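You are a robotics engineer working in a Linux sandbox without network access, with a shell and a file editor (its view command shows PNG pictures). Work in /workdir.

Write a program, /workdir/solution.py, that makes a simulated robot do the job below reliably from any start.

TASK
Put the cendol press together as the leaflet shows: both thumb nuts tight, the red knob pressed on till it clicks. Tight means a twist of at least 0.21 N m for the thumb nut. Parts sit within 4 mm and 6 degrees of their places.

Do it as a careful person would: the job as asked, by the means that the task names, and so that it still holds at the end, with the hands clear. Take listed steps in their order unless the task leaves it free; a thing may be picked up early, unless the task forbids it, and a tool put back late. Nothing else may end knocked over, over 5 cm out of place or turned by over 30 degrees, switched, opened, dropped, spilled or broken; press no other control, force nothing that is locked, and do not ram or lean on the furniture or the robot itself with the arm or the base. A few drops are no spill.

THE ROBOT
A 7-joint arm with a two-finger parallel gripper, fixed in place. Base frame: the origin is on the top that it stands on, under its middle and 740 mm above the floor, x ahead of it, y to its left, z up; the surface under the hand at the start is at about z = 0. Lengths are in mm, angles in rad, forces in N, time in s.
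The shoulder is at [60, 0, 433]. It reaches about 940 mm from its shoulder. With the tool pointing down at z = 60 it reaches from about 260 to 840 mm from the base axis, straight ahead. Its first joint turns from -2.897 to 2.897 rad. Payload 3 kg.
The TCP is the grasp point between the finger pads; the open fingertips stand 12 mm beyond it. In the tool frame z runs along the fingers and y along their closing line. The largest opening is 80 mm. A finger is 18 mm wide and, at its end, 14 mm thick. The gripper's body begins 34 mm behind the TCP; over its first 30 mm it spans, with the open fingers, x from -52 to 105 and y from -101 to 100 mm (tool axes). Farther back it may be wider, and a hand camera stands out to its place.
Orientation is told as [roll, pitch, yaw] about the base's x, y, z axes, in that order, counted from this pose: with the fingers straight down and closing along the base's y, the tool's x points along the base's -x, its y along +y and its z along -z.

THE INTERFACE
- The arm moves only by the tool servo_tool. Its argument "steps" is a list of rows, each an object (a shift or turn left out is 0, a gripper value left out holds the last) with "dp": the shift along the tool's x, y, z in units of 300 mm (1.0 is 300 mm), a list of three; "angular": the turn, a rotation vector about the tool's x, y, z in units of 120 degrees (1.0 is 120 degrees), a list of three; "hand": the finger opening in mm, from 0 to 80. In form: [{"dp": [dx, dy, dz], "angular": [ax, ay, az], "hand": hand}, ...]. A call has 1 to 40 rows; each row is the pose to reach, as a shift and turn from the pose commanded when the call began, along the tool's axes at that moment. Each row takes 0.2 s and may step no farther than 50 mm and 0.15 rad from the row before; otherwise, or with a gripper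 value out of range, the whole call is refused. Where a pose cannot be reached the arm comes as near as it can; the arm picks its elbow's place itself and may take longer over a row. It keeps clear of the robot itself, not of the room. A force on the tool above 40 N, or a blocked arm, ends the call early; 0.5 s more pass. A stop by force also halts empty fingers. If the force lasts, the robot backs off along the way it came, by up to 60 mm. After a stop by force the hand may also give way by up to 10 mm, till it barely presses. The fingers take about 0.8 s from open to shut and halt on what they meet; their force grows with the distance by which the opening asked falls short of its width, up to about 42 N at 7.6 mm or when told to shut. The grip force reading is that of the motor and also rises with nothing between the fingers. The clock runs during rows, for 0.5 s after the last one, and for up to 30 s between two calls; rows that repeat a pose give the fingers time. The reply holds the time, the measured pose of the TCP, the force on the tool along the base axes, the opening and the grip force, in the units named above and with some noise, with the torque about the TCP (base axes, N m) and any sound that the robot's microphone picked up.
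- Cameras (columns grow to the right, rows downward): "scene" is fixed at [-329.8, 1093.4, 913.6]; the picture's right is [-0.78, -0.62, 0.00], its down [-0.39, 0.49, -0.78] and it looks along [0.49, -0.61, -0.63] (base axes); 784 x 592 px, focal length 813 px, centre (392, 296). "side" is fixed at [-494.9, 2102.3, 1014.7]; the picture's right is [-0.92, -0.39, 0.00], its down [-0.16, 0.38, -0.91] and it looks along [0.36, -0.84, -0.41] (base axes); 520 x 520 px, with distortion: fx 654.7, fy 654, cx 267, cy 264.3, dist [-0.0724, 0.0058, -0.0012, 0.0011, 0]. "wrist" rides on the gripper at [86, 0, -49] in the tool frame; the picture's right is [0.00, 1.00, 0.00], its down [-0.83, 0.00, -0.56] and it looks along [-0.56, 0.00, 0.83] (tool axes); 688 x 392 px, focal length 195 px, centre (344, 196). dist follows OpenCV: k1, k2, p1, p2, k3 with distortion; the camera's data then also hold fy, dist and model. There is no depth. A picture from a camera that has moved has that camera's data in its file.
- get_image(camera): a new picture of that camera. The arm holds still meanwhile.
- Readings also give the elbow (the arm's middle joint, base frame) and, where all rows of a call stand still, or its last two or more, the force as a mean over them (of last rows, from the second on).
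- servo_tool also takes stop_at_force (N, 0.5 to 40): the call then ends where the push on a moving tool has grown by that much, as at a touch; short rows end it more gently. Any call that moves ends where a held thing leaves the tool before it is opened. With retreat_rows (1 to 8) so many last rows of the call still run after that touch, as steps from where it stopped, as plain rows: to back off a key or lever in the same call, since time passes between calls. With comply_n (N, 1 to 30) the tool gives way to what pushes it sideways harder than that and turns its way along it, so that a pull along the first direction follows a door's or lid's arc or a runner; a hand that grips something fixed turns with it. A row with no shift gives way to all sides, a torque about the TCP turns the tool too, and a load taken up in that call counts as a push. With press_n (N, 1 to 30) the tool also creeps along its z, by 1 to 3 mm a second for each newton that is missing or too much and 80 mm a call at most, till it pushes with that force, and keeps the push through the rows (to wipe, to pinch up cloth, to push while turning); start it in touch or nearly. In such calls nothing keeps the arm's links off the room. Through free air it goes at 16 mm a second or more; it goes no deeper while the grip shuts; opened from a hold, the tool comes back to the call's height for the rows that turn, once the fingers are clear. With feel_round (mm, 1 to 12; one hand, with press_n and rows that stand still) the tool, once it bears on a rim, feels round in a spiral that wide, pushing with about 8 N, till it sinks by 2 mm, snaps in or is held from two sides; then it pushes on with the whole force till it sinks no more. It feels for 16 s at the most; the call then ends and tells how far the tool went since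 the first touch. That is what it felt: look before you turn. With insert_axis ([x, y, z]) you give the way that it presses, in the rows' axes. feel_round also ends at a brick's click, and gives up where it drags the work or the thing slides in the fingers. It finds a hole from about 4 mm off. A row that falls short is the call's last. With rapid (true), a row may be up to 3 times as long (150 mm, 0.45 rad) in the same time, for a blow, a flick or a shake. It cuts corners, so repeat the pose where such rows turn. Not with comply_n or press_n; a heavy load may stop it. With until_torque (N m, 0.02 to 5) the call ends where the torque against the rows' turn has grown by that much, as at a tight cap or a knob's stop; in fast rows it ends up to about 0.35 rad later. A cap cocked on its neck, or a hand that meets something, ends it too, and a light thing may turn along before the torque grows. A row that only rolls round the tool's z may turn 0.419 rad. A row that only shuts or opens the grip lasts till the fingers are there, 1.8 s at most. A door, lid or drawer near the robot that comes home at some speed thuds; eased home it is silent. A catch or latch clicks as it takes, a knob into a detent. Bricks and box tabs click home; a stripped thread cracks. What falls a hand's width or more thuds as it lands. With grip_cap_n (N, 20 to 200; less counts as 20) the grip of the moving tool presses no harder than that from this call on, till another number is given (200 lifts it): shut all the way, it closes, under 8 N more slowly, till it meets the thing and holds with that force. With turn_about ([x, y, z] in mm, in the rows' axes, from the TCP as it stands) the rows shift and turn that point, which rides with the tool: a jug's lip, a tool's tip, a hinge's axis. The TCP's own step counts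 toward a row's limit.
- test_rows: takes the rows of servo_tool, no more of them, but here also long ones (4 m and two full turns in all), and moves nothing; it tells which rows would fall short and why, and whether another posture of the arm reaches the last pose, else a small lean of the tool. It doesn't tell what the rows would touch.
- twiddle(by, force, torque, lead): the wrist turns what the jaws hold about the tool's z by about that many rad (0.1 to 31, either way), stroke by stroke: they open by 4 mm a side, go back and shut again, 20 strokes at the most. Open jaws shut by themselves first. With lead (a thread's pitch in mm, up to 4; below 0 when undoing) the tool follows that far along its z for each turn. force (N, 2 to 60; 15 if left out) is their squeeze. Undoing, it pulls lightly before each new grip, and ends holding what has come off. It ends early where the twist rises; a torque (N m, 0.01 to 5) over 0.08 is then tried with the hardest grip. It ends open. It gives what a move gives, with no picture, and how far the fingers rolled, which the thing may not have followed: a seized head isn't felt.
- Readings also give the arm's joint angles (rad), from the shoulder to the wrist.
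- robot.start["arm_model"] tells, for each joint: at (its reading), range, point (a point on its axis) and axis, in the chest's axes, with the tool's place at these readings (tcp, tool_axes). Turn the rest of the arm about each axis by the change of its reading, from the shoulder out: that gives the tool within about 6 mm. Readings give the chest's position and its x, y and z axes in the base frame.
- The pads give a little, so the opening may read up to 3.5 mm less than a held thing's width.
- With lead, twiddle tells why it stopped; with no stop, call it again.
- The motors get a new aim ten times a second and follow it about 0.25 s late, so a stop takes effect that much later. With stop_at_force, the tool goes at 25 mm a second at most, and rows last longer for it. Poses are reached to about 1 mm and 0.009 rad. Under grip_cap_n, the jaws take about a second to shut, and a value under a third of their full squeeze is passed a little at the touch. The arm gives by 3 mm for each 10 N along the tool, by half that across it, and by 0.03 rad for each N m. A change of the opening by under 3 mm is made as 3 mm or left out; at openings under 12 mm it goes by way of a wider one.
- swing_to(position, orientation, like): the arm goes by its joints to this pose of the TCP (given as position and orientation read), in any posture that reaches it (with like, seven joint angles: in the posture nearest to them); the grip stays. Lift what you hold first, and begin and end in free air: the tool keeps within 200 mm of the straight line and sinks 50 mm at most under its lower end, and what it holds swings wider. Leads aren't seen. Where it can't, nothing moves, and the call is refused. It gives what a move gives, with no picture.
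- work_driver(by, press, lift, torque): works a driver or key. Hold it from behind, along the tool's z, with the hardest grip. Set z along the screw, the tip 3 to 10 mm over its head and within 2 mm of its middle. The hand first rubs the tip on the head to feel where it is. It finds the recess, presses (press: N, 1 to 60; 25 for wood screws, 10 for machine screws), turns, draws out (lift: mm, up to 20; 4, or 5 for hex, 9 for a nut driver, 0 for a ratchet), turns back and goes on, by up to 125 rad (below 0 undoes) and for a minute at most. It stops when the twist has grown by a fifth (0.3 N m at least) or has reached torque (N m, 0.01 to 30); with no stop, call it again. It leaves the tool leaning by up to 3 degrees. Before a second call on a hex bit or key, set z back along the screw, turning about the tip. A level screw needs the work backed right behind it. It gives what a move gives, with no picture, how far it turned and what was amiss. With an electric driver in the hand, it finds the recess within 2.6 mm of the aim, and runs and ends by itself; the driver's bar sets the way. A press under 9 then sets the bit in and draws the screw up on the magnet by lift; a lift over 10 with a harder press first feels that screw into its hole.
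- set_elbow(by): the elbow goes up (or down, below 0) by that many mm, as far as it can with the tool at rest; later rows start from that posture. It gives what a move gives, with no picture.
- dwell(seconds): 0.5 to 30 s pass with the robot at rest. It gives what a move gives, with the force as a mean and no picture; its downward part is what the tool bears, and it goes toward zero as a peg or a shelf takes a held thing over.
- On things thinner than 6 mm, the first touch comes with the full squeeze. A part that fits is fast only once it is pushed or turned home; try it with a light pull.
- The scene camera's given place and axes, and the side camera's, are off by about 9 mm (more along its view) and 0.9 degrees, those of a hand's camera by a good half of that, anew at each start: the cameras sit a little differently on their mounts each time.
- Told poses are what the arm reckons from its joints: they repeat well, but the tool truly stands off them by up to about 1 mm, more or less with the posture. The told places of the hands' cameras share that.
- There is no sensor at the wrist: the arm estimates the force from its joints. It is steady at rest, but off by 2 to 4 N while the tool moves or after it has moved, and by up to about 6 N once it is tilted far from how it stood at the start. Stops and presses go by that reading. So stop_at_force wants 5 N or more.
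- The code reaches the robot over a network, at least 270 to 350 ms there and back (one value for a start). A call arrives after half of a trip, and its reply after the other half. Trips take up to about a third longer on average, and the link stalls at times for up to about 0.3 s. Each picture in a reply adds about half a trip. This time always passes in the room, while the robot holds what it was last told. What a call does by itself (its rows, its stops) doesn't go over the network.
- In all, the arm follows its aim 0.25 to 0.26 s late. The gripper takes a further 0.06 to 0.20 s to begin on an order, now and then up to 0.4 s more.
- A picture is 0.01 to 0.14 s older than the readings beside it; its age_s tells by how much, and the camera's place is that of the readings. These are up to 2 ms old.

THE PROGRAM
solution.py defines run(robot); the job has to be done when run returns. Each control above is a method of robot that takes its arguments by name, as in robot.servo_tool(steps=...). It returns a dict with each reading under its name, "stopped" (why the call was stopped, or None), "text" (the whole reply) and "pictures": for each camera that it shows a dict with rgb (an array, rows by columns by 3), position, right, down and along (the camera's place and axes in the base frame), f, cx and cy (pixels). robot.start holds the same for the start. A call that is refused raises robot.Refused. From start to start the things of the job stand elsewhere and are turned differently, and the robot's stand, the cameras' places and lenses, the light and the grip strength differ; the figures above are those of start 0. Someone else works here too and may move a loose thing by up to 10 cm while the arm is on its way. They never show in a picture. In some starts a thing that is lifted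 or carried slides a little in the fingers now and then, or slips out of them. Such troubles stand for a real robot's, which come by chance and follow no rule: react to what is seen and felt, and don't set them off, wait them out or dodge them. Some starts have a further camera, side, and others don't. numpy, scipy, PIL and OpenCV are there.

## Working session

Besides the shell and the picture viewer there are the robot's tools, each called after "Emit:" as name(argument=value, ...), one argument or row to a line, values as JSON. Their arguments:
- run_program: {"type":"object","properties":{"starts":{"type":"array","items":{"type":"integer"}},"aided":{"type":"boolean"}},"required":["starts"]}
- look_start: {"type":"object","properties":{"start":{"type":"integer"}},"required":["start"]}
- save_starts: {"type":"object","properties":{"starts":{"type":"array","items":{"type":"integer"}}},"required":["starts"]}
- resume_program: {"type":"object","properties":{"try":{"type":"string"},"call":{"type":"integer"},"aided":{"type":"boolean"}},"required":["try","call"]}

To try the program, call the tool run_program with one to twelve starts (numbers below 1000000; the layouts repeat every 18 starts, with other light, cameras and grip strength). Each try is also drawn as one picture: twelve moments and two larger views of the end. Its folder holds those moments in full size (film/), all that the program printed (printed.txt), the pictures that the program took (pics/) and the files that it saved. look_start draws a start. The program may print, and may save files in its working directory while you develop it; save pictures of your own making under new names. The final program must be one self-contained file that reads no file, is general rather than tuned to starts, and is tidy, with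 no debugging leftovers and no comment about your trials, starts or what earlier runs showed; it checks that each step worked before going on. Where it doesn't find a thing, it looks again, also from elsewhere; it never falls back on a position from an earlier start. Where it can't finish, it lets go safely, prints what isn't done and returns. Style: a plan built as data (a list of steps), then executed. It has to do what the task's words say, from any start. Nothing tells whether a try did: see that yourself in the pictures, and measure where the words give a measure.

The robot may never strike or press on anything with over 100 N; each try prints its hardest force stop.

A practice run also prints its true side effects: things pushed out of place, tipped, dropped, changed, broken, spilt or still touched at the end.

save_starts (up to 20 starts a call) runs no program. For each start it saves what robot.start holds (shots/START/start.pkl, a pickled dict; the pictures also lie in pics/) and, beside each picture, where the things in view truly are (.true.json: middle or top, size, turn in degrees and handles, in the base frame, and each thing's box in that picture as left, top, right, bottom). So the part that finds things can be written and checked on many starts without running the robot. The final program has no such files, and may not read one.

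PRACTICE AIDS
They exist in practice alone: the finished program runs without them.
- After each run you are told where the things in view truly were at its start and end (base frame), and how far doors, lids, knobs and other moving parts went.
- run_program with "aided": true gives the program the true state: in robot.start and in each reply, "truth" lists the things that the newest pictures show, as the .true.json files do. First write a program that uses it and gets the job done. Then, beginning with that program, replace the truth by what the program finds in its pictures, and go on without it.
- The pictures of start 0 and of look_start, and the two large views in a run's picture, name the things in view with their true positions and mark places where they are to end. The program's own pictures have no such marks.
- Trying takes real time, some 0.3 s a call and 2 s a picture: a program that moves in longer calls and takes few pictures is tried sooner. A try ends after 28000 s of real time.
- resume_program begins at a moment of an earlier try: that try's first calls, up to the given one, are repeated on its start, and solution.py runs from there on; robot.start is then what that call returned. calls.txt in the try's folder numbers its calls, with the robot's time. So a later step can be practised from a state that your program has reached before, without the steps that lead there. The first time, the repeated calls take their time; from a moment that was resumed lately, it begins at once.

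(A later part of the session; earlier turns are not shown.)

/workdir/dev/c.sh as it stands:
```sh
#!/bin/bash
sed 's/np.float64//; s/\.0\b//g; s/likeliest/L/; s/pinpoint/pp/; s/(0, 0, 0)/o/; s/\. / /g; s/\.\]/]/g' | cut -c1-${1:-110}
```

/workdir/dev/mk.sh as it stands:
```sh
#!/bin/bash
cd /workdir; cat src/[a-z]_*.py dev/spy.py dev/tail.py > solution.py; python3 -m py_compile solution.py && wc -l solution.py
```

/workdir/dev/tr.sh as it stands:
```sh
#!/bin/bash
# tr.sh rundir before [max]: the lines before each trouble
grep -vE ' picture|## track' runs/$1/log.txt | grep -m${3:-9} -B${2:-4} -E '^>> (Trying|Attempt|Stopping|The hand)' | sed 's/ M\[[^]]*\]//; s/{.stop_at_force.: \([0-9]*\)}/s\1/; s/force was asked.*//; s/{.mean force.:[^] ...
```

Emit:
run_program(
  starts=[54,55,56,57,58,59,60,61],
  aided=true,
)

```text
start 54: the program ran to its end; ended at 1545 s after 784 calls; force stops 0; side effects: none; picture: runs/059_start54/film.png
truly, at the start (base frame, mm): press base middle [264.0, 263.0, 89.0], turned -74.0 degrees; enamel bowl middle [345.0, 516.0, 24.0], turned 147.0 degrees; spacer middle [321.0, 117.0, 41.0], turned 26.0 degrees; spacer middle [319.0, -43.0, 41.0], turned -59.0 degrees; cradle plate middle [263.0, 10.0, 23.0], turned -90.0 degrees; yoke bar middle [190.0, 10.0, 25.0], turned -90.0 degrees; sieve cup middle [224.0, 623.0, 15.0], turned -86.0 degrees; barrel middle [384.0, 633.0, 34.0], turned -86.0 degrees; plunger middle [304.0, 628.0, 78.0], turned -86.0 degrees; barrel lid middle [227.0, 516.0, 12.0], turned -73.0 degrees; thumb nut middle [341.0, 39.0, 12.0], turned 89.0 degrees; thumb nut middle [360.0, -18.0, 12.0], turned -90.0 degrees; palm knob middle [212.0, 440.0, 20.0], turned 16.0 degrees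; draining tray middle [305.0, 546.0, 7.0], turned -86.0 degrees
truly, at the end (base frame, mm): press base middle [264.0, 263.0, 89.0], turned -74.0 degrees; enamel bowl middle [264.0, 262.0, 38.0], turned -165.0 degrees; spacer middle [285.0, 190.0, 115.0], turned 53.0 degrees; spacer middle [244.0, 337.0, 115.0], turned 4.0 degrees; cradle plate middle [264.0, 264.0, 74.0], turned -74.0 degrees; yoke bar middle [264.0, 263.0, 158.0], turned -74.0 degrees; sieve cup middle [264.0, 265.0, 82.0], turned -51.0 degrees; barrel middle [264.0, 264.0, 112.0], turned 0.0 degrees; plunger middle [264.0, 264.0, 156.0], turned 179.0 degrees; barrel lid middle [264.0, 263.0, 144.0], turned -43.0 degrees; thumb nut middle [285.0, 190.0, 172.0], turned -51.0 degrees; thumb nut middle [243.0, 336.0, 172.0], turned -39.0 degrees; palm knob middle [264.0, 264.0, 238.0], turned 142.0 degrees
The press is assembled.

start 55: the program ran to its end; ended at 1812 s after 842 calls; force stops 0; side effects: none; picture: runs/059_start55/film.png
truly, at the start (base frame, mm): press base middle [319.0, 336.0, 89.0], turned -168.0 degrees; enamel bowl middle [360.0, 526.0, 24.0], turned -88.0 degrees; spacer middle [230.0, 199.0, 37.0], turned -31.0 degrees; spacer middle [368.0, -19.0, 41.0], turned -91.0 degrees; cradle plate middle [272.0, 58.0, 23.0], turned -91.0 degrees; yoke bar middle [199.0, 59.0, 25.0], turned -91.0 degrees; sieve cup middle [220.0, 662.0, 15.0], turned -88.0 degrees; barrel middle [380.0, 669.0, 34.0], turned -88.0 degrees; plunger middle [300.0, 666.0, 78.0], turned -88.0 degrees; barrel lid middle [223.0, 580.0, 12.0], turned -88.0 degrees; thumb nut middle [349.0, 156.0, 12.0], turned -20.0 degrees; thumb nut middle [369.0, 28.0, 12.0], turned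 -91.0 degrees; palm knob middle [267.0, 489.0, 20.0], turned -112.0 degrees; draining tray middle [298.0, 583.0, 7.0], turned -88.0 degrees
truly, at the end (base frame, mm): press base middle [319.0, 336.0, 89.0], turned -168.0 degrees; enamel bowl middle [318.0, 336.0, 38.0], turned -156.0 degrees; spacer middle [245.0, 319.0, 115.0], turned 32.0 degrees; spacer middle [393.0, 352.0, 115.0], turned -38.0 degrees; cradle plate middle [319.0, 336.0, 74.0], turned -168.0 degrees; yoke bar middle [320.0, 335.0, 158.0], turned -168.0 degrees; sieve cup middle [319.0, 336.0, 82.0], turned -105.0 degrees; barrel middle [319.0, 336.0, 112.0], turned -85.0 degrees; plunger middle [319.0, 336.0, 156.0], turned -53.0 degrees; barrel lid middle [319.0, 336.0, 144.0], turned -65.0 degrees; thumb nut middle [245.0, 320.0, 172.0], turned -11.0 degrees; thumb nut middle [394.0, 352.0, 172.0], turned -89.0 degrees; palm knob middle [319.0, 336.0, 238.0], turned -130.0 degrees; cendol press leaflet middle [563.0, 406.0, 133.0], turned -92.0 degrees
Attempt 1 at the nut: the arm was stopped on its way.
knob by fingertips
The press is assembled.

start 56: the program ran to its end; ended at 1422 s after 740 calls; force stops 0; side effects: none; picture: runs/059_start56/film.png
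truly, at the start (base frame, mm): press base middle [329.0, -115.0, 89.0], turned -76.0 degrees; enamel bowl middle [528.0, 9.0, 24.0], turned -39.0 degrees; spacer middle [246.0, -271.0, 41.0], turned -137.0 degrees; spacer middle [137.0, -374.0, 41.0], turned -137.0 degrees; cradle plate middle [125.0, -252.0, 23.0], turned -137.0 degrees; yoke bar middle [75.0, -199.0, 25.0], turned -137.0 degrees; sieve cup middle [524.0, 215.0, 15.0], turned -138.0 degrees; barrel middle [631.0, 97.0, 34.0], turned -138.0 degrees; plunger middle [577.0, 156.0, 78.0], turned -138.0 degrees; barrel lid middle [463.0, 160.0, 12.0], turned -138.0 degrees; thumb nut middle [212.0, -303.0, 12.0], turned -137.0 degrees; thumb nut middle [172.0, -342.0, 12.0], turned -137.0 degrees; palm knob middle [402.0, 104.0, 20.0], turned -138.0 degrees; draining tray middle [513.0, 104.0, 7.0], turned -138.0 degrees; green napkin middle [692.0, 285.0, 15.0], its own corners [[657.0, 290.0, 1.0], [660.0, 330.0, 30.0], [691.0, 371.0, 3.0], [707.0, 164.0, 1.0]], 29% lying open
truly, at the end (base frame, mm): press base middle [329.0, -114.0, 89.0], turned -76.0 degrees; enamel bowl middle [329.0, -115.0, 38.0], turned -14.0 degrees; spacer middle [348.0, -189.0, 115.0], turned -133.0 degrees; spacer middle [311.0, -41.0, 115.0], turned -73.0 degrees; cradle plate middle [330.0, -114.0, 74.0], turned -76.0 degrees; yoke bar middle [330.0, -114.0, 158.0], turned -76.0 degrees; sieve cup middle [330.0, -115.0, 82.0], turned 176.0 degrees; barrel middle [331.0, -115.0, 112.0], turned -164.0 degrees; plunger middle [331.0, -115.0, 156.0], turned 177.0 degrees; barrel lid middle [331.0, -115.0, 144.0], turned -141.0 degrees; thumb nut middle [348.0, -188.0, 172.0], turned -135.0 degrees; thumb nut middle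 [311.0, -41.0, 172.0], turned -5.0 degrees; palm knob middle [331.0, -115.0, 238.0], turned -174.0 degrees; cendol press leaflet middle [462.0, -313.0, 133.0], turned -133.0 degrees; ribbed tray middle [140.0, -268.0, 10.0], turned -137.0 degrees
knob by fingertips
The press is assembled.

start 57: the program ran to its end; ended at 1614 s after 805 calls; force stops 0; side effects: none; picture: runs/059_start57/film.png
truly, at the start (base frame, mm): press base middle [309.0, 169.0, 89.0], turned -112.0 degrees; enamel bowl middle [355.0, 382.0, 24.0], turned -91.0 degrees; spacer middle [321.0, -4.0, 41.0], turned 33.0 degrees; spacer middle [339.0, -178.0, 41.0], turned 45.0 degrees; cradle plate middle [263.0, -90.0, 23.0], turned -90.0 degrees; yoke bar middle [190.0, -90.0, 25.0], turned -90.0 degrees; sieve cup middle [223.0, 527.0, 15.0], turned -91.0 degrees; barrel middle [383.0, 524.0, 34.0], turned -91.0 degrees; plunger middle [316.0, 491.0, 78.0], turned -80.0 degrees; barrel lid middle [222.0, 445.0, 12.0], turned -91.0 degrees; thumb nut middle [360.0, -62.0, 12.0], turned -90.0 degrees; thumb nut middle [360.0, -118.0, 12.0], turned -90.0 degrees; palm knob middle [210.0, 363.0, 20.0], turned 92.0 degrees; draining tray middle [297.0, 444.0, 7.0], turned -91.0 degrees; cendol press leaflet middle [553.0, 150.0, 133.0], turned -87.0 degrees
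truly, at the end (base frame, mm): press base middle [309.0, 169.0, 89.0], turned -112.0 degrees; enamel bowl middle [310.0, 168.0, 38.0], turned -116.0 degrees; spacer middle [281.0, 99.0, 115.0], turned 89.0 degrees; spacer middle [337.0, 240.0, 115.0], turned 104.0 degrees; cradle plate middle [309.0, 168.0, 74.0], turned 68.0 degrees; yoke bar middle [310.0, 169.0, 158.0], turned 68.0 degrees; sieve cup middle [310.0, 169.0, 82.0], turned 157.0 degrees; barrel middle [310.0, 169.0, 112.0], turned -103.0 degrees; plunger middle [310.0, 169.0, 156.0], turned -121.0 degrees; barrel lid middle [310.0, 169.0, 144.0], turned -104.0 degrees; thumb nut middle [281.0, 99.0, 172.0], turned -103.0 degrees; thumb nut middle [337.0, 239.0, 172.0], turned -133.0 degrees; palm knob middle [310.0, 169.0, 238.0], turned 89.0 degrees; cendol press leaflet middle [553.0, 150.0, 133.0], turned -87.0 degrees
knob by fingertips
The press is assembled.

start 58: the program ran to its end; ended at 1506 s after 794 calls; force stops 0; side effects: none; picture: runs/059_start58/film.png
truly, at the start (base frame, mm): press base middle [263.0, 277.0, 89.0], turned -95.0 degrees; enamel bowl middle [345.0, 475.0, 24.0], turned -90.0 degrees; spacer middle [332.0, 95.0, 41.0], turned -13.0 degrees; spacer middle [337.0, -73.0, 41.0], turned -71.0 degrees; cradle plate middle [258.0, 20.0, 23.0], turned -93.0 degrees; yoke bar middle [185.0, 24.0, 25.0], turned -93.0 degrees; sieve cup middle [210.0, 617.0, 15.0], turned -90.0 degrees; barrel middle [370.0, 617.0, 34.0], turned -90.0 degrees; plunger middle [290.0, 617.0, 78.0], turned -90.0 degrees; barrel lid middle [210.0, 535.0, 12.0], turned -90.0 degrees; thumb nut middle [356.0, 43.0, 12.0], turned -93.0 degrees; thumb nut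 middle [331.0, -11.0, 12.0], turned 137.0 degrees; palm knob middle [231.0, 466.0, 20.0], turned 115.0 degrees; draining tray middle [285.0, 535.0, 7.0], turned -90.0 degrees; cendol press leaflet middle [546.0, 273.0, 133.0], turned -88.0 degrees
truly, at the end (base frame, mm): press base middle [263.0, 277.0, 89.0], turned -95.0 degrees; enamel bowl middle [263.0, 276.0, 38.0], turned -125.0 degrees; spacer middle [256.0, 202.0, 115.0], turned -19.0 degrees; spacer middle [270.0, 353.0, 115.0], turned 2.0 degrees; cradle plate middle [263.0, 277.0, 74.0], turned -96.0 degrees; yoke bar middle [262.0, 277.0, 158.0], turned -95.0 degrees; sieve cup middle [263.0, 278.0, 82.0], turned -95.0 degrees; barrel middle [262.0, 278.0, 112.0], turned 5.0 degrees; plunger middle [262.0, 277.0, 156.0], turned -174.0 degrees; barrel lid middle [263.0, 278.0, 144.0], turned -161.0 degrees; thumb nut middle [256.0, 201.0, 172.0], turned -87.0 degrees; thumb nut middle [270.0, 353.0, 172.0], turned 157.0 degrees; palm knob middle [263.0, 277.0, 238.0], turned 49.0 degrees; cendol press leaflet middle [546.0, 273.0, 133.0], turned -88.0 degrees
The press is assembled.

start 59: the program ran to its end; ended at 1771 s after 886 calls; force stops 0; side effects: none; picture: runs/059_start59/film.png
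truly, at the start (base frame, mm): press base middle [260.0, 256.0, 89.0], turned -87.0 degrees; enamel bowl middle [344.0, 497.0, 24.0], turned -115.0 degrees; spacer middle [360.0, 107.0, 41.0], turned -67.0 degrees; spacer middle [360.0, -65.0, 41.0], turned -90.0 degrees; cradle plate middle [263.0, 10.0, 23.0], turned -90.0 degrees; yoke bar middle [190.0, 10.0, 25.0], turned -90.0 degrees; sieve cup middle [239.0, 620.0, 15.0], turned -95.0 degrees; barrel middle [399.0, 606.0, 34.0], turned -95.0 degrees; plunger middle [319.0, 613.0, 78.0], turned -95.0 degrees; barrel lid middle [225.0, 525.0, 12.0], turned 26.0 degrees; thumb nut middle [360.0, 38.0, 12.0], turned -90.0 degrees; thumb nut middle [341.0, -15.0, 12.0], turned 36.0 degrees; palm knob middle [221.0, 429.0, 20.0], turned -137.0 degrees; draining tray middle [307.0, 532.0, 7.0], turned -95.0 degrees
truly, at the end (base frame, mm): press base middle [260.0, 256.0, 89.0], turned -87.0 degrees; enamel bowl middle [261.0, 256.0, 38.0], turned -62.0 degrees; spacer middle [264.0, 180.0, 115.0], turned -65.0 degrees; spacer middle [255.0, 332.0, 115.0], turned -57.0 degrees; cradle plate middle [260.0, 257.0, 74.0], turned -87.0 degrees; yoke bar middle [260.0, 256.0, 158.0], turned -87.0 degrees; sieve cup middle [260.0, 257.0, 82.0], turned -72.0 degrees; barrel middle [260.0, 257.0, 112.0], turned -12.0 degrees; plunger middle [260.0, 257.0, 156.0], turned 178.0 degrees; barrel lid middle [260.0, 257.0, 144.0], turned 109.0 degrees; thumb nut middle [264.0, 180.0, 172.0], turned -85.0 degrees; thumb nut middle [256.0, 332.0, 172.0], turned 62.0 degrees; palm knob middle [260.0, 257.0, 238.0], turned -174.0 degrees; cendol press leaflet middle [568.0, 321.0, 133.0], turned -89.0 degrees; ribbed tray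 middle [285.0, 10.0, 10.0], turned -90.0 degrees
Attempt 1 at the lid: the arm was stopped on its way.
The press is assembled.

start 60: the program ran to its end; ended at 1519 s after 762 calls; force stops 0; side effects: none; picture: runs/059_start60/film.png
truly, at the start (base frame, mm): press base middle [337.0, -97.0, 89.0], turned -7.0 degrees; enamel bowl middle [554.0, 32.0, 24.0], turned 55.0 degrees; spacer middle [226.0, -239.0, 41.0], turned 147.0 degrees; spacer middle [114.0, -369.0, 41.0], turned 103.0 degrees; cradle plate middle [122.0, -250.0, 23.0], turned -135.0 degrees; yoke bar middle [71.0, -198.0, 25.0], turned -135.0 degrees; sieve cup middle [514.0, 217.0, 15.0], turned -135.0 degrees; barrel middle [627.0, 104.0, 34.0], turned -135.0 degrees; plunger middle [571.0, 160.0, 78.0], turned -135.0 degrees; barrel lid middle [456.0, 159.0, 12.0], turned -135.0 degrees; thumb nut middle [211.0, -298.0, 12.0], turned -135.0 degrees; thumb nut middle [148.0, -332.0, 12.0], turned -141.0 degrees; palm knob middle [398.0, 101.0, 20.0], turned -135.0 degrees; cendol press leaflet middle [513.0, -263.0, 133.0], turned -136.0 degrees; ribbed tray middle [138.0, -265.0, 10.0], turned -135.0 degrees; draining tray middle [509.0, 106.0, 7.0], turned -135.0 degrees
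truly, at the end (base frame, mm): press base middle [337.0, -97.0, 89.0], turned -7.0 degrees; enamel bowl middle [336.0, -98.0, 38.0], turned 10.0 degrees; spacer middle [413.0, -106.0, 115.0], turned -158.0 degrees; spacer middle [262.0, -88.0, 115.0], turned 157.0 degrees; cradle plate middle [338.0, -97.0, 74.0], turned 173.0 degrees; yoke bar middle [337.0, -97.0, 158.0], turned -7.0 degrees; sieve cup middle [337.0, -96.0, 82.0], turned -170.0 degrees; barrel middle [337.0, -97.0, 112.0], turned -166.0 degrees; plunger middle [338.0, -97.0, 156.0], turned -170.0 degrees; barrel lid middle [338.0, -96.0, 144.0], turned 140.0 degrees; thumb nut middle [412.0, -106.0, 172.0], turned -102.0 degrees; thumb nut middle [261.0, -88.0, 172.0], turned -121.0 degrees; palm knob middle [338.0, -97.0, 238.0], turned -167.0 degrees; cendol press leaflet middle [513.0, -263.0, 133.0], turned -136.0 degrees
The press is assembled.

start 61: the program ran to its end; ended at 1598 s after 777 calls; force stops 0; side effects: none; picture: runs/059_start61/film.png
truly, at the start (base frame, mm): press base middle [437.0, -8.0, 89.0], turned -52.0 degrees; enamel bowl middle [555.0, 100.0, 24.0], turned -95.0 degrees; spacer middle [234.0, -216.0, 41.0], turned 158.0 degrees; spacer middle [271.0, -73.0, 37.0], turned 112.0 degrees; cradle plate middle [193.0, -179.0, 23.0], turned -135.0 degrees; yoke bar middle [141.0, -127.0, 25.0], turned -135.0 degrees; sieve cup middle [601.0, 286.0, 15.0], turned -141.0 degrees; barrel middle [700.0, 161.0, 34.0], turned -141.0 degrees; plunger middle [636.0, 208.0, 78.0], turned 4.0 degrees; barrel lid middle [536.0, 235.0, 12.0], turned -141.0 degrees; thumb nut middle [281.0, -228.0, 12.0], turned -135.0 degrees; thumb nut middle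 [242.0, -267.0, 12.0], turned -135.0 degrees; palm knob middle [438.0, 178.0, 20.0], turned 70.0 degrees; cendol press leaflet middle [530.0, -251.0, 133.0], turned -136.0 degrees; draining tray middle [583.0, 176.0, 7.0], turned -141.0 degrees
truly, at the end (base frame, mm): press base middle [437.0, -9.0, 89.0], turned -52.0 degrees; enamel bowl middle [436.0, -8.0, 38.0], turned -158.0 degrees; spacer middle [390.0, 51.0, 115.0], turned -155.0 degrees; spacer middle [484.0, -68.0, 115.0], turned 159.0 degrees; cradle plate middle [437.0, -9.0, 74.0], turned 128.0 degrees; yoke bar middle [437.0, -8.0, 158.0], turned -52.0 degrees; sieve cup middle [437.0, -9.0, 82.0], turned -144.0 degrees; barrel middle [437.0, -8.0, 112.0], turned -173.0 degrees; plunger middle [437.0, -8.0, 156.0], turned -69.0 degrees; barrel lid middle [437.0, -8.0, 144.0], turned -154.0 degrees; thumb nut middle [484.0, -68.0, 172.0], turned -169.0 degrees; thumb nut middle [390.0, 51.0, 172.0], turned -140.0 degrees; palm knob middle [437.0, -8.0, 238.0], turned 57.0 degrees; cendol press leaflet middle [530.0, -251.0, 133.0], turned -136.0 degrees; draining tray middle [583.0, 176.0, 7.0], turned -141.0 degrees
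The press is assembled.
```

```bash
cd /workdir; python3 dev/overturn.py 059 | sed 's/np.float64//g; s/lag.*//' | paste - -; python3 - <<'E'
import re,glob
for f in sorted(glob.glob('/workdir/runs/059*/log.txt')):
    s=''
    for l in open(f):
        if 'STEP nut' in l: s+='  '
        if 'until_torque' in l:
            m=re.search(r'stopped in row (\d+): the torque',l)
            s+=(f'[{m[1]}]' if m else '[-]') if '0.3}' in l else ('!' if m else '.')
        if 'crack' in l: s+='CRACK'
    print(f[-19:-8],s)
E
W=170 dev/tr.sh runs/059_start55 5; W=170 dev/tr.sh runs/059_start59 5;  grep -A22 "knob by fing" runs/059_start56/log.txt | sed -E 's/ o\[[^]]*\]//; s/ q\[[^]]*\]//; s/ M\[[^]]*\]//; s/.mean force.: \[[^]]*\]//' | cut -c1-120
```

```text
059_start54  z0 181.0 turned 26.0 grip 38.6 	059_start54  z0 181.0 turned 25.0 grip 33.8 
059_start55  z0 181.0 turned 22.0 grip 34.2 	059_start55  z0 180.0 turned 24.0 grip 31.7 
059_start56  z0 181.0 turned 23.0 grip 28.0 	059_start56  z0 180.0 turned 23.0 grip 28.3 
059_start57  z0 181.0 turned 22.0 grip 31.4 	059_start57  z0 182.0 turned 21.0 grip 31.1 
059_start58  z0 181.0 turned 28.0 grip 35.5 	059_start58  z0 181.0 turned 25.0 grip 35.7 
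059_start59  z0 180.0 turned 30.0 grip 37.6 	059_start59  z0 180.0 turned 30.0 grip 37.6 
059_start60  z0 180.0 turned 23.0 grip 33.6 	059_start60  z0 180.0 turned 23.0 grip 38.3 
059_start61  z0 181.0 turned 22.0 grip 24.5 	059_start61  z0 181.0 turned 22.0 grip 24.7 
059_start54   ...................![2]![2].[2]  ....................[2].[2]![2]
059_start55   ...................[4].[3].[4]  ....................[3].[4].[5]
059_start56   ....................[3].[4].[3]  ....................[5].[-].[6].[5].[2]
059_start57   .....................[3].[3].[4]  ...................[3].[3].[3]
059_start58   ......................[2].[3].[3]  ...................[6].[2].[6]
059_start59   .....................[2].[6].[2]  ....................[2].[2].[2]
059_start60   ...................[3].[3].[4]  ...................[2].[3].[2]
059_start61   ....................[2]![2].[2]  ......................[3].[3].[4]
>> knob by fingertips
717 t1394.4 servo1  p[329.9,-115.3,247.9] F[0.7,-0.3,0.4] w38.7/27.7  
718 t1395.8 servo1 {'grip_cap_n': 200} p[329.9,-115.2,247.8] F[0.8,0.3,-0.2] w50.8/0.1  {}
719 t1397.6 servo5  p[325.0,-112.8,274.7] F[0.9,-1.2,0.8] w50.8/0.1  
720 t1399.0 servo1 {'grip_cap_n': 200} p[324.8,-113.2,275.0] F[0.5,-0.6,0.8] w0.0/22.0  {}
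721 t1400.4 servo3  p[325.1,-113.0,273.9] F[0.6,-0.4,-0.6] w0.0/22.2  {}
722 t1401.8 servo3  p[325.1,-113.1,272.8] F[1.8,0.4,-0.6] w0.0/22.0  {}
723 t1403.2 servo3  p[324.8,-112.9,271.9] F[-0.4,-0.4,1.0] w0.0/21.9  {}
724 t1404.6 servo3  p[325.0,-112.9,270.9] F[-0.4,0.8,0.4] w0.0/21.5  {}
725 t1406.0 servo3  p[325.2,-113.1,269.6] F[-0.3,0.1,1.2] w0.0/21.3  {}
726 t1407.5 servo3  p[325.3,-112.8,269.0] F[0.3,-0.3,1.9] w0.0/22.0  {}
727 t1408.8 servo3  p[325.5,-112.9,268.8] F[1.0,-0.2,3.8] w0.0/21.6  {}
728 t1410.2 servo3  p[325.8,-113.4,268.8] F[0.2,0.0,5.7] w0.0/22.2  {}
729 t1411.7 servo3  p[326.2,-113.5,268.7] F[-1.9,0.5,9.2] w0.0/21.9  {}
730 t1413.1 servo3  p[326.1,-113.8,268.7] F[-1.4,1.4,11.6] w0.0/22.1  {}
731 t1414.5 servo3  p[326.2,-113.5,268.6] F[-2.3,-0.3,14.5] w0.0/22.4  {}
732 t1415.9 servo3  p[325.9,-113.7,267.4] F[-2.8,1.8,15.4] w0.0/21.8  {,'heard': 'snap'}
>> The knob has clicked.
733 t1416.9 servo1 {'stop_at_force': 22} p[325.4,-113.1,267.6] F[-0.9,0.7,3.9] w0.0/21.8  
734 picture knob_side_views
735 picture knob_side_views
## pinpoint base 102 0.96 [-0.08  0.1  -0.23 -0.   -0.   -0.15] err [ 0.  -0.9 -0.2 -0.2]
## inspect knob 90 0.83 [-1.2  -2.07 -0.64] 0.1 err [ 0.3 -0.6  0.4]grep: runs/runs/059_start55/log.txt: No such file or directory
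grep: runs/runs/059_start59/log.txt: No such file or directory
```

```bash
cd /workdir && W=170 dev/tr.sh 059_start55 5; W=170 dev/tr.sh 059_start59 5; grep -c MOVED runs/059*/log.txt | paste -s; grep -h "left the tool" runs/059*/log.txt | cut -c1-200
```

```text
448 t863.2 servo1 p[348.6,156.1,20.6] o[.0,.002,1.571] F[-.3,.6,.6] w28.1/40.3 q[.52,.71,-.05,2.72,-.1,-.28,-.98] }
gauge nut 37 .89 .4 [-.15 .3 -.05 .19 .48 .] err [-.8 .1 .1]
450 t865.3 servo2 s22 p[348.5,156.0,36.4] o[-.002,.002,1.571] F[-.9,.8,-1.3] w28.1/40.0 q[.52,.65,-.05,2.75,-.11,-.25,-.98] 
451 t868.2 servo7 s22 p[348.0,156.3,86.1] o[.0,.002,1.573] F[.0,2.1,-1.3] w28.1/39.7 q[.51,.44,-.04,2.83,-.12,-.13,-.98] 
452 t870.7 servo14 s22 p[348.1,156.2,127.4] o[-.002,.002,1.573] F[-1.6,2.2,-.7] w0.0/30.9 q[.47,.25,-.01,2.89,-.13,-.0,-.98] stopped in row 6: the held thing left the too
>> Attempt 1 at the nut: the arm was stopped on its way.
gauge lid 70 .78 1.1 [1. -.02 -.33 -.01 1.39 -.02] err [-1.2 .2 .4]
362 t630.5 swing p[260.8,257.8,299.5] o[.005,.708,.935] F[.7,-1.1,.0] w50.4/36.6 q[.82,-.01,.1,2.43,-.01,1.42,-.02] 
363 t631.9 servo3 p[261.1,258.4,270.4] o[.005,.707,.936] F[-.8,-1.6,.0] w50.4/36.9 q[.82,.06,.1,2.45,-.01,1.35,-.01] 
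364 t633.6 servo4 p[245.0,313.2,279.8] o[.005,.709,.936] F[.9,-1.8,-.6] w50.4/36.8 q[.86,.13,.15,2.32,.04,1.4,.06] 
366 t636.4 servo6 p[318.4,259.9,279.8] o[.005,.707,.936] F[-.6,-1.5,.1] w26.6/.0 q[.76,.13,.07,2.31,-.08,1.4,-.07] stopped in row 6: the held thing left the tool; the com
>> Attempt 1 at the lid: the arm was stopped on its way.
runs/059_start54/log.txt:10	runs/059_start55/log.txt:11	runs/059_start56/log.txt:8	runs/059_start57/log.txt:9	runs/059_start58/log.txt:9	runs/059_start59/log.txt:11	runs/059_start60/log.txt:8	runs/059_start61/log.txt:11
452 t870.7 servo14 {'stop_at_force': 22} p[348.1,156.2,127.4] o[-0.002,0.002,1.573] F[-1.6,2.2,-0.7] M[-0.25,-0.07,-0.06] w0.0/30.9 q[0.47,0.25,-0.01,2.89,-0.13,-0.0,-0.98] stopped in row 6: the held 
366 t636.4 servo6  p[318.4,259.9,279.8] o[0.005,0.707,0.936] F[-0.6,-1.5,0.1] M[-0.21,0.11,-0.11] w26.6/0.0 q[0.76,0.13,0.07,2.31,-0.08,1.4,-0.07] stopped in row 6: the held thing left the tool; the c
```

```bash
cd /workdir && dev/mk.sh
```

```text
2099 solution.py
```

Emit:
run_program(
  starts=[62,63,64,65,66,67,68,69,70,71],
  aided=true,
)

```text
start 62: the program ran to its end; ended at 1604 s after 774 calls; force stops 0; side effects: none; picture: runs/060_start62/film.png
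truly, at the start (base frame, mm): press base middle [289.0, 264.0, 89.0], turned -88.0 degrees; enamel bowl middle [356.0, 492.0, 24.0], turned -88.0 degrees; spacer middle [328.0, 111.0, 41.0], turned -34.0 degrees; spacer middle [362.0, -58.0, 41.0], turned -87.0 degrees; cradle plate middle [261.0, 11.0, 23.0], turned -87.0 degrees; yoke bar middle [188.0, 7.0, 25.0], turned -87.0 degrees; sieve cup middle [217.0, 630.0, 15.0], turned -88.0 degrees; barrel middle [377.0, 635.0, 34.0], turned -88.0 degrees; plunger middle [297.0, 632.0, 78.0], turned -88.0 degrees; barrel lid middle [241.0, 547.0, 12.0], turned -82.0 degrees; thumb nut middle [356.0, 44.0, 12.0], turned -87.0 degrees; thumb nut middle [359.0, -12.0, 12.0], turned -87.0 degrees; palm knob middle [258.0, 457.0, 20.0], turned -160.0 degrees; draining tray middle [295.0, 550.0, 7.0], turned -88.0 degrees
truly, at the end (base frame, mm): press base middle [289.0, 264.0, 89.0], turned -87.0 degrees; enamel bowl middle [290.0, 264.0, 38.0], turned -118.0 degrees; spacer middle [293.0, 189.0, 115.0], turned -13.0 degrees; spacer middle [286.0, 341.0, 115.0], turned -24.0 degrees; cradle plate middle [289.0, 265.0, 74.0], turned -87.0 degrees; yoke bar middle [289.0, 265.0, 158.0], turned -88.0 degrees; sieve cup middle [289.0, 265.0, 82.0], turned -66.0 degrees; barrel middle [289.0, 265.0, 112.0], turned -26.0 degrees; plunger middle [289.0, 265.0, 156.0], turned 126.0 degrees; barrel lid middle [289.0, 266.0, 144.0], turned -140.0 degrees; thumb nut middle [292.0, 189.0, 172.0], turned -77.0 degrees; thumb nut middle [286.0, 340.0, 172.0], turned 66.0 degrees; palm knob middle [289.0, 265.0, 238.0], turned 172.0 degrees; cendol press leaflet middle [545.0, 252.0, 133.0], turned -90.0 degrees
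The press is assembled.

start 63: the program ran to its end; ended at 1547 s after 813 calls; force stops 2, the hardest at 40 N; side effects: none; picture: runs/060_start63/film.png
truly, at the start (base frame, mm): press base middle [317.0, 180.0, 89.0], turned 178.0 degrees; enamel bowl middle [362.0, 344.0, 24.0], turned 64.0 degrees; spacer middle [325.0, 33.0, 41.0], turned -28.0 degrees; spacer middle [322.0, -135.0, 41.0], turned -134.0 degrees; cradle plate middle [259.0, -63.0, 23.0], turned -88.0 degrees; yoke bar middle [186.0, -66.0, 25.0], turned -88.0 degrees; sieve cup middle [237.0, 519.0, 15.0], turned -94.0 degrees; barrel middle [397.0, 508.0, 34.0], turned -94.0 degrees; plunger middle [317.0, 513.0, 78.0], turned -94.0 degrees; barrel lid middle [240.0, 424.0, 12.0], turned 158.0 degrees; thumb nut middle [355.0, -32.0, 12.0], turned -88.0 degrees; thumb nut middle [357.0, -88.0, 12.0], turned -88.0 degrees; palm knob middle [227.0, 355.0, 20.0], turned -94.0 degrees; cendol press leaflet middle [559.0, 101.0, 133.0], turned -90.0 degrees; ribbed tray middle [281.0, -63.0, 10.0], turned -88.0 degrees
truly, at the end (base frame, mm): press base middle [317.0, 180.0, 89.0], turned 178.0 degrees; enamel bowl middle [317.0, 181.0, 38.0], turned 14.0 degrees; spacer middle [242.0, 183.0, 115.0], turned 14.0 degrees; spacer middle [394.0, 178.0, 115.0], turned -86.0 degrees; cradle plate middle [318.0, 181.0, 74.0], turned -2.0 degrees; yoke bar middle [318.0, 181.0, 158.0], turned 178.0 degrees; sieve cup middle [318.0, 181.0, 82.0], turned -105.0 degrees; barrel middle [318.0, 181.0, 112.0], turned -116.0 degrees; plunger middle [318.0, 181.0, 156.0], turned -105.0 degrees; barrel lid middle [318.0, 181.0, 144.0], turned 136.0 degrees; thumb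 nut middle [241.0, 183.0, 172.0], turned 70.0 degrees; thumb nut middle [393.0, 178.0, 172.0], turned -53.0 degrees; palm knob middle [318.0, 181.0, 238.0], turned -175.0 degrees; cendol press leaflet middle [559.0, 101.0, 133.0], turned -90.0 degrees; ribbed tray middle [281.0, -62.0, 10.0], turned -88.0 degrees; draining tray middle [307.0, 432.0, 7.0], turned -94.0 degrees
The press is assembled.

start 64: the program ran to its end; ended at 1607 s after 808 calls; force stops 0; side effects: none; picture: runs/060_start64/film.png
truly, at the start (base frame, mm): press base middle [278.0, 385.0, 89.0], turned 9.0 degrees; enamel bowl middle [333.0, 596.0, 24.0], turned 40.0 degrees; spacer middle [321.0, 242.0, 37.0], turned 179.0 degrees; spacer middle [324.0, 180.0, 41.0], turned -135.0 degrees; cradle plate middle [263.0, 110.0, 23.0], turned -90.0 degrees; yoke bar middle [190.0, 110.0, 25.0], turned -90.0 degrees; sieve cup middle [195.0, 695.0, 15.0], turned -64.0 degrees; barrel middle [370.0, 717.0, 34.0], turned -90.0 degrees; plunger middle [301.0, 731.0, 78.0], turned 83.0 degrees; barrel lid middle [200.0, 615.0, 12.0], turned 87.0 degrees; thumb nut middle [335.0, 129.0, 12.0], turned -7.0 degrees; thumb nut middle [329.0, 33.0, 12.0], turned -90.0 degrees; palm knob middle [210.0, 553.0, 20.0], turned -90.0 degrees; draining tray middle [285.0, 635.0, 7.0], turned -90.0 degrees; cendol press leaflet middle [557.0, 432.0, 133.0], turned -89.0 degrees
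truly, at the end (base frame, mm): press base middle [278.0, 385.0, 89.0], turned 9.0 degrees; enamel bowl middle [277.0, 386.0, 38.0], turned -49.0 degrees; spacer middle [203.0, 374.0, 115.0], turned -150.0 degrees; spacer middle [353.0, 396.0, 115.0], turned -101.0 degrees; cradle plate middle [278.0, 386.0, 74.0], turned 9.0 degrees; yoke bar middle [278.0, 385.0, 158.0], turned 9.0 degrees; sieve cup middle [278.0, 386.0, 82.0], turned -15.0 degrees; barrel middle [278.0, 385.0, 112.0], turned -31.0 degrees; plunger middle [278.0, 385.0, 156.0], turned -4.0 degrees; barrel lid middle [278.0, 386.0, 144.0], turned 26.0 degrees; thumb nut middle [203.0, 373.0, 172.0], turned -44.0 degrees; thumb nut middle [353.0, 397.0, 172.0], turned -66.0 degrees; palm knob middle [278.0, 385.0, 238.0], turned -139.0 degrees; cendol press leaflet middle [557.0, 432.0, 133.0], turned -89.0 degrees; draining tray middle [285.0, 635.0, 7.0], turned -90.0 degrees
Attempt 1 at the plunger: the arm was stopped on its way.
The press is assembled.

start 65: the program ran to its end; ended at 1547 s after 779 calls; force stops 0; side effects: none; picture: runs/060_start65/film.png
truly, at the start (base frame, mm): press base middle [293.0, 179.0, 89.0], turned -169.0 degrees; enamel bowl middle [334.0, 359.0, 24.0], turned 0.0 degrees; spacer middle [320.0, -177.0, 41.0], turned 143.0 degrees; spacer middle [319.0, -130.0, 41.0], turned 66.0 degrees; cradle plate middle [263.0, -90.0, 23.0], turned -90.0 degrees; yoke bar middle [190.0, -90.0, 25.0], turned -90.0 degrees; sieve cup middle [217.0, 530.0, 15.0], turned -90.0 degrees; barrel middle [377.0, 530.0, 34.0], turned -90.0 degrees; plunger middle [291.0, 488.0, 78.0], turned 168.0 degrees; barrel lid middle [218.0, 448.0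, 12.0], turned -90.0 degrees; thumb nut middle [360.0, -62.0, 12.0], turned -90.0 degrees; thumb nut middle [360.0, -118.0, 12.0], turned -90.0 degrees; palm knob middle [218.0, 366.0, 20.0], turned -90.0 degrees; draining tray middle [293.0, 448.0, 7.0], turned -90.0 degrees; green napkin middle [288.0, 690.0, 15.0], its own corners [[259.0, 669.0, 1.0], [234.0, 700.0, 30.0], [226.0, 751.0, 3.0], [384.0, 616.0, 1.0]], 29% lying open
truly, at the end (base frame, mm): press base middle [293.0, 179.0, 89.0], turned -170.0 degrees; enamel bowl middle [293.0, 180.0, 38.0], turned -60.0 degrees; spacer middle [368.0, 193.0, 115.0], turned 145.0 degrees; spacer middle [219.0, 165.0, 115.0], turned 163.0 degrees; cradle plate middle [294.0, 179.0, 74.0], turned 10.0 degrees; yoke bar middle [294.0, 178.0, 158.0], turned 10.0 degrees; sieve cup middle [295.0, 179.0, 82.0], turned 171.0 degrees; barrel middle [294.0, 179.0, 112.0], turned -99.0 degrees; plunger middle [294.0, 179.0, 156.0], turned 128.0 degrees; barrel lid middle [294.0, 179.0, 144.0], turned -164.0 degrees; thumb nut middle [219.0, 165.0, 172.0], turned -57.0 degrees; thumb nut middle [368.0, 193.0, 172.0], turned -123.0 degrees; palm knob middle [294.0, 179.0, 238.0], turned -99.0 degrees; cendol press leaflet middle [553.0, 200.0, 133.0], turned -88.0 degrees
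The press is assembled.

start 66: the program ran to its end; ended at 1587 s after 799 calls; force stops 0; side effects: none; picture: runs/060_start66/film.png
truly, at the start (base frame, mm): press base middle [319.0, 330.0, 89.0], turned 29.0 degrees; enamel bowl middle [353.0, 546.0, 24.0], turned -51.0 degrees; spacer middle [328.0, 148.0, 41.0], turned -122.0 degrees; spacer middle [357.0, -14.0, 41.0], turned -87.0 degrees; cradle plate middle [256.0, 56.0, 23.0], turned -87.0 degrees; yoke bar middle [183.0, 52.0, 25.0], turned -87.0 degrees; sieve cup middle [209.0, 674.0, 15.0], turned -163.0 degrees; barrel middle [391.0, 678.0, 34.0], turned -86.0 degrees; plunger middle [307.0, 663.0, 78.0], turned 22.0 degrees; barrel lid middle [237.0, 586.0, 12.0], turned -86.0 degrees; thumb nut middle [331.0, 82.0, 12.0], turned 61.0 degrees; thumb nut middle [354.0, 33.0, 12.0], turned -87.0 degrees; palm knob middle [227.0, 511.0, 20.0], turned -114.0 degrees; draining tray middle [311.0, 591.0, 7.0], turned -86.0 degrees; cendol press leaflet middle [566.0, 339.0, 133.0], turned -89.0 degrees; ribbed tray middle [278.0, 57.0, 10.0], turned -87.0 degrees
truly, at the end (base frame, mm): press base middle [319.0, 330.0, 89.0], turned 29.0 degrees; enamel bowl middle [319.0, 331.0, 38.0], turned 180.0 degrees; spacer middle [252.0, 293.0, 115.0], turned -97.0 degrees; spacer middle [385.0, 368.0, 115.0], turned -16.0 degrees; cradle plate middle [319.0, 331.0, 74.0], turned 29.0 degrees; yoke bar middle [319.0, 331.0, 158.0], turned 29.0 degrees; sieve cup middle [319.0, 331.0, 82.0], turned 116.0 degrees; barrel middle [319.0, 331.0, 112.0], turned -86.0 degrees; plunger middle [319.0, 332.0, 156.0], turned -56.0 degrees; barrel lid middle [319.0, 331.0, 144.0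], turned -156.0 degrees; thumb nut middle [253.0, 293.0, 172.0], turned 78.0 degrees; thumb nut middle [385.0, 367.0, 172.0], turned -135.0 degrees; palm knob middle [319.0, 332.0, 238.0], turned -175.0 degrees; cendol press leaflet middle [566.0, 339.0, 133.0], turned -89.0 degrees
The press is assembled.

start 67: the program ran to its end; ended at 1594 s after 775 calls; force stops 0; side effects: none; picture: runs/060_start67/film.png
truly, at the start (base frame, mm): press base middle [264.0, 324.0, 89.0], turned -97.0 degrees; enamel bowl middle [355.0, 526.0, 24.0], turned -89.0 degrees; spacer middle [346.0, 164.0, 41.0], turned 32.0 degrees; spacer middle [347.0, -9.0, 41.0], turned -38.0 degrees; cradle plate middle [260.0, 71.0, 23.0], turned -88.0 degrees; yoke bar middle [187.0, 69.0, 25.0], turned -88.0 degrees; sieve cup middle [217.0, 683.0, 15.0], turned 98.0 degrees; barrel middle [379.0, 669.0, 34.0], turned -89.0 degrees; plunger middle [299.0, 668.0, 78.0], turned -89.0 degrees; barrel lid middle [220.0, 585.0, 12.0], turned -89.0 degrees; thumb nut middle [356.0, 103.0, 12.0], turned -88.0 degrees; thumb nut middle [358.0, 47.0, 12.0], turned -88.0 degrees; palm knob middle [240.0, 494.0, 20.0], turned -162.0 degrees
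truly, at the end (base frame, mm): press base middle [264.0, 324.0, 89.0], turned -97.0 degrees; enamel bowl middle [265.0, 324.0, 38.0], turned -36.0 degrees; spacer middle [254.0, 248.0, 115.0], turned 31.0 degrees; spacer middle [274.0, 399.0, 115.0], turned 14.0 degrees; cradle plate middle [265.0, 324.0, 74.0], turned -97.0 degrees; yoke bar middle [265.0, 324.0, 158.0], turned 82.0 degrees; sieve cup middle [265.0, 325.0, 82.0], turned 71.0 degrees; barrel middle [265.0, 325.0, 112.0], turned -156.0 degrees; plunger middle [265.0, 325.0, 156.0], turned -166.0 degrees; barrel lid middle [265.0, 325.0, 144.0], turned 162.0 degrees; thumb nut middle [254.0, 248.0, 172.0], turned -65.0 degrees; thumb nut middle [274.0, 399.0, 172.0], turned -54.0 degrees; palm knob middle [265.0, 325.0, 238.0], turned 170.0 degrees; cendol press leaflet middle [560.0, 376.0, 133.0], turned -89.0 degrees
The press is assembled.

start 68: the program ran to its end; ended at 1517 s after 772 calls; force stops 0; side effects: none; picture: runs/060_start68/film.png
truly, at the start (base frame, mm): press base middle [321.0, 208.0, 89.0], turned 20.0 degrees; enamel bowl middle [316.0, 462.0, 24.0], turned 83.0 degrees; spacer middle [343.0, 42.0, 41.0], turned -83.0 degrees; spacer middle [363.0, -107.0, 41.0], turned -83.0 degrees; cradle plate middle [257.0, -45.0, 23.0], turned -83.0 degrees; yoke bar middle [184.0, -54.0, 25.0], turned -83.0 degrees; sieve cup middle [221.0, 573.0, 15.0], turned 81.0 degrees; barrel middle [386.0, 558.0, 34.0], turned -99.0 degrees; plunger middle [307.0, 571.0, 78.0], turned -99.0 degrees; barrel lid middle [216.0, 502.0, 12.0], turned -99.0 degrees; thumb nut middle [349.0, -5.0, 12.0], turned -83.0 degrees; thumb nut middle [357.0, -60.0,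 12.0], turned -83.0 degrees; palm knob middle [207.0, 344.0, 16.0], turned 92.0 degrees; cendol press leaflet middle [561.0, 192.0, 133.0], turned -87.0 degrees; ribbed tray middle [279.0, -42.0, 10.0], turned -83.0 degrees
truly, at the end (base frame, mm): press base middle [321.0, 208.0, 89.0], turned 20.0 degrees; enamel bowl middle [320.0, 209.0, 38.0], turned 32.0 degrees; spacer middle [250.0, 181.0, 115.0], turned -53.0 degrees; spacer middle [392.0, 233.0, 115.0], turned -13.0 degrees; cradle plate middle [321.0, 207.0, 74.0], turned 20.0 degrees; yoke bar middle [321.0, 208.0, 158.0], turned 20.0 degrees; sieve cup middle [321.0, 207.0, 82.0], turned 51.0 degrees; barrel middle [320.0, 208.0, 112.0], turned -69.0 degrees; plunger middle [320.0, 207.0, 156.0], turned -71.0 degrees; barrel lid middle [321.0, 207.0, 144.0], turned -94.0 degrees; thumb nut middle [250.0, 182.0, 172.0], turned -40.0 degrees; thumb nut middle [392.0, 234.0, 172.0], turned -6.0 degrees; palm knob middle [320.0, 207.0, 238.0], turned 52.0 degrees; cendol press leaflet middle [561.0, 192.0, 133.0], turned -87.0 degrees
The press is assembled.

start 69: the program ran to its end; ended at 1467 s after 757 calls; force stops 0; side effects: none; picture: runs/060_start69/film.png
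truly, at the start (base frame, mm): press base middle [347.0, -103.0, 89.0], turned 58.0 degrees; enamel bowl middle [509.0, 21.0, 24.0], turned -135.0 degrees; spacer middle [247.0, -266.0, 41.0], turned -135.0 degrees; spacer middle [140.0, -371.0, 41.0], turned -135.0 degrees; cradle plate middle [126.0, -249.0, 23.0], turned -135.0 degrees; yoke bar middle [74.0, -197.0, 25.0], turned -135.0 degrees; sieve cup middle [514.0, 217.0, 15.0], turned -135.0 degrees; barrel middle [627.0, 104.0, 34.0], turned -135.0 degrees; plunger middle [535.0, 134.0, 78.0], turned -147.0 degrees; barrel lid middle [456.0, 159.0, 12.0], turned -135.0 degrees; thumb nut middle [214.0, -299.0, 12.0], turned -135.0 degrees; thumb nut middle [174.0, -338.0, 12.0], turned -135.0 degrees; palm knob middle [371.0, 116.0, 20.0], turned -18.0 degrees; draining tray middle [509.0, 106.0, 7.0], turned -135.0 degrees; green napkin middle [692.0, 285.0, 15.0], its own corners [[657.0, 290.0, 1.0], [660.0, 330.0, 30.0], [691.0, 371.0, 3.0], [707.0, 164.0, 1.0]], 29% lying open; cendol press leaflet middle [510.0, -259.0, 133.0], turned -132.0 degrees
truly, at the end (base frame, mm): press base middle [347.0, -103.0, 89.0], turned 57.0 degrees; enamel bowl middle [348.0, -103.0, 38.0], turned -152.0 degrees; spacer middle [306.0, -167.0, 115.0], turned -138.0 degrees; spacer middle [388.0, -39.0, 115.0], turned -93.0 degrees; cradle plate middle [347.0, -104.0, 74.0], turned -123.0 degrees; yoke bar middle [347.0, -102.0, 158.0], turned 57.0 degrees; sieve cup middle [347.0, -104.0, 82.0], turned -178.0 degrees; barrel middle [347.0, -103.0, 112.0], turned -168.0 degrees; plunger middle [346.0, -103.0, 156.0], turned 160.0 degrees; barrel lid middle [347.0, -103.0, 144.0], turned 171.0 degrees; thumb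 nut middle [306.0, -167.0, 172.0], turned -70.0 degrees; thumb nut middle [388.0, -39.0, 172.0], turned -180.0 degrees; palm knob middle [346.0, -103.0, 238.0], turned 9.0 degrees; cendol press leaflet middle [510.0, -259.0, 133.0], turned -132.0 degrees
Attempt 1 at the lid: the arm was stopped on its way.
The press is assembled.

start 70: the program ran to its end; ended at 1640 s after 829 calls; force stops 0; side effects: none; picture: runs/060_start70/film.png
truly, at the start (base frame, mm): press base middle [303.0, 274.0, 89.0], turned 169.0 degrees; enamel bowl middle [345.0, 475.0, 24.0], turned -90.0 degrees; spacer middle [360.0, 85.0, 41.0], turned -90.0 degrees; spacer middle [360.0, -65.0, 41.0], turned -90.0 degrees; cradle plate middle [263.0, 10.0, 23.0], turned -90.0 degrees; yoke bar middle [190.0, 10.0, 25.0], turned -90.0 degrees; sieve cup middle [210.0, 617.0, 15.0], turned -90.0 degrees; barrel middle [370.0, 617.0, 34.0], turned -90.0 degrees; plunger middle [290.0, 617.0, 78.0], turned -90.0 degrees; barrel lid middle [186.0, 449.0, 12.0], turned -69.0 degrees; thumb nut middle [360.0, 38.0, 12.0], turned -90.0 degrees; thumb nut middle [360.0, -18.0, 12.0], turned -90.0 degrees; palm knob middle [307.0, 563.0, 20.0], turned -92.0 degrees; draining tray middle [285.0, 535.0, 7.0], turned -90.0 degrees; cendol press leaflet middle [543.0, 352.0, 133.0], turned -90.0 degrees
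truly, at the end (base frame, mm): press base middle [303.0, 273.0, 89.0], turned 168.0 degrees; enamel bowl middle [302.0, 274.0, 38.0], turned -156.0 degrees; spacer middle [377.0, 257.0, 115.0], turned -102.0 degrees; spacer middle [228.0, 289.0, 115.0], turned -16.0 degrees; cradle plate middle [303.0, 273.0, 74.0], turned 168.0 degrees; yoke bar middle [303.0, 274.0, 158.0], turned 168.0 degrees; sieve cup middle [303.0, 273.0, 82.0], turned -82.0 degrees; barrel middle [303.0, 274.0, 112.0], turned -62.0 degrees; plunger middle [303.0, 274.0, 156.0], turned -159.0 degrees; barrel lid middle [303.0, 274.0, 144.0], turned -123.0 degrees; thumb nut middle [377.0, 258.0, 172.0], turned -74.0 degrees; thumb nut middle [228.0, 289.0, 172.0], turned -122.0 degrees; palm knob middle [303.0, 274.0, 238.0], turned -164.0 degrees; cendol press leaflet middle [543.0, 352.0, 133.0], turned -90.0 degrees
The press is assembled.

start 71: the program ran to its end; ended at 1554 s after 781 calls; force stops 0; side effects: none; picture: runs/060_start71/film.png
truly, at the start (base frame, mm): press base middle [383.0, -16.0, 89.0], turned -136.0 degrees; enamel bowl middle [604.0, 86.0, 24.0], turned -130.0 degrees; spacer middle [330.0, -176.0, 41.0], turned -13.0 degrees; spacer middle [178.0, -274.0, 41.0], turned -74.0 degrees; cradle plate middle [193.0, -179.0, 23.0], turned -135.0 degrees; yoke bar middle [141.0, -127.0, 25.0], turned -135.0 degrees; sieve cup middle [594.0, 282.0, 15.0], turned -130.0 degrees; barrel middle [715.0, 178.0, 34.0], turned -130.0 degrees; plunger middle [655.0, 230.0, 78.0], turned -130.0 degrees; barrel lid middle [566.0, 190.0, 12.0], turned -43.0 degrees; thumb nut middle [266.0, -214.0, 12.0], turned 167.0 degrees; thumb nut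 middle [242.0, -267.0, 12.0], turned -135.0 degrees; palm knob middle [498.0, 106.0, 20.0], turned -124.0 degrees; cendol press leaflet middle [582.0, -221.0, 133.0], turned -135.0 degrees; ribbed tray middle [209.0, -194.0, 10.0], turned -135.0 degrees
truly, at the end (base frame, mm): press base middle [383.0, -16.0, 89.0], turned -136.0 degrees; enamel bowl middle [383.0, -16.0, 38.0], turned -177.0 degrees; spacer middle [328.0, -68.0, 115.0], turned -22.0 degrees; spacer middle [438.0, 36.0, 115.0], turned 8.0 degrees; cradle plate middle [384.0, -15.0, 74.0], turned -137.0 degrees; yoke bar middle [383.0, -16.0, 158.0], turned 44.0 degrees; sieve cup middle [384.0, -15.0, 82.0], turned -105.0 degrees; barrel middle [384.0, -15.0, 112.0], turned -57.0 degrees; plunger middle [384.0, -15.0, 156.0], turned 132.0 degrees; barrel lid middle [384.0, -16.0, 144.0], turned -69.0 degrees; thumb nut middle [328.0, -68.0, 172.0], turned -16.0 degrees; thumb nut middle [438.0, 36.0, 172.0], turned -170.0 degrees; palm knob middle [384.0, -15.0, 238.0], turned -170.0 degrees; cendol press leaflet middle [582.0, -221.0, 133.0], turned -135.0 degrees; ribbed tray middle [209.0, -195.0, 10.0], turned -135.0 degrees
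The press is assembled.
```

```bash
cd /workdir; grep -n "stopped" runs/060_start63/log.txt | grep -v "the torque\|: force\| force " | cut -c1-260; grep -h "left the tool" runs/060*/log.txt | cut -c1-130; python3 dev/overturn.py 060 | sed 's/np.float64//g; s/lag.*//; s/z0 [0-9.]* //; s/060_start//' | paste - - - -; grep -o "stopped[^{]*" runs/060_start63/log.txt | sed -E 's/[0-9]+/N/g' | sort | uniq -c
```

```text
298 t534.3 servo7 {'stop_at_force': 22} p[300.4,732.0,176.9] o[-0.005,0.349,-1.923] F[0.5,-0.6,1.5] M[0.18,0.05,0.13] w0.0/23.0 q[
62  turned 25.0 grip 34.3 	62  turned 24.0 grip 31.4 	63  turned 22.0 grip 27.5 	63  turned 21.0 grip 27.7 
64  turned 22.0 grip 33.3 	64  turned 26.0 grip 33.3 	65  turned 24.0 grip 33.7 	65  turned 24.0 grip 32.9 
66  turned 21.0 grip 31.6 	66  turned 21.0 grip 31.3 	67  turned 21.0 grip 30.0 	67  turned 23.0 grip 29.7 
68  turned 25.0 grip 34.3 	68  turned 25.0 grip 34.7 	69  turned 21.0 grip 29.2 	69  turned 22.0 grip 29.2 
70  turned 26.0 grip 36.5 	70  turned 27.0 grip 36.0 	71  turned 24.0 grip 31.3 	71  turned 24.0 grip 31.4 
      2 stopped in row N: the force on the tool changed by as much  
      2 stopped in row N: the force on the tool changed by as much a 
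      2 stopped in row N: the force on the tool passed its limit at  
      6 stopped in row N: the torque grew by the amount asked; the c 
```

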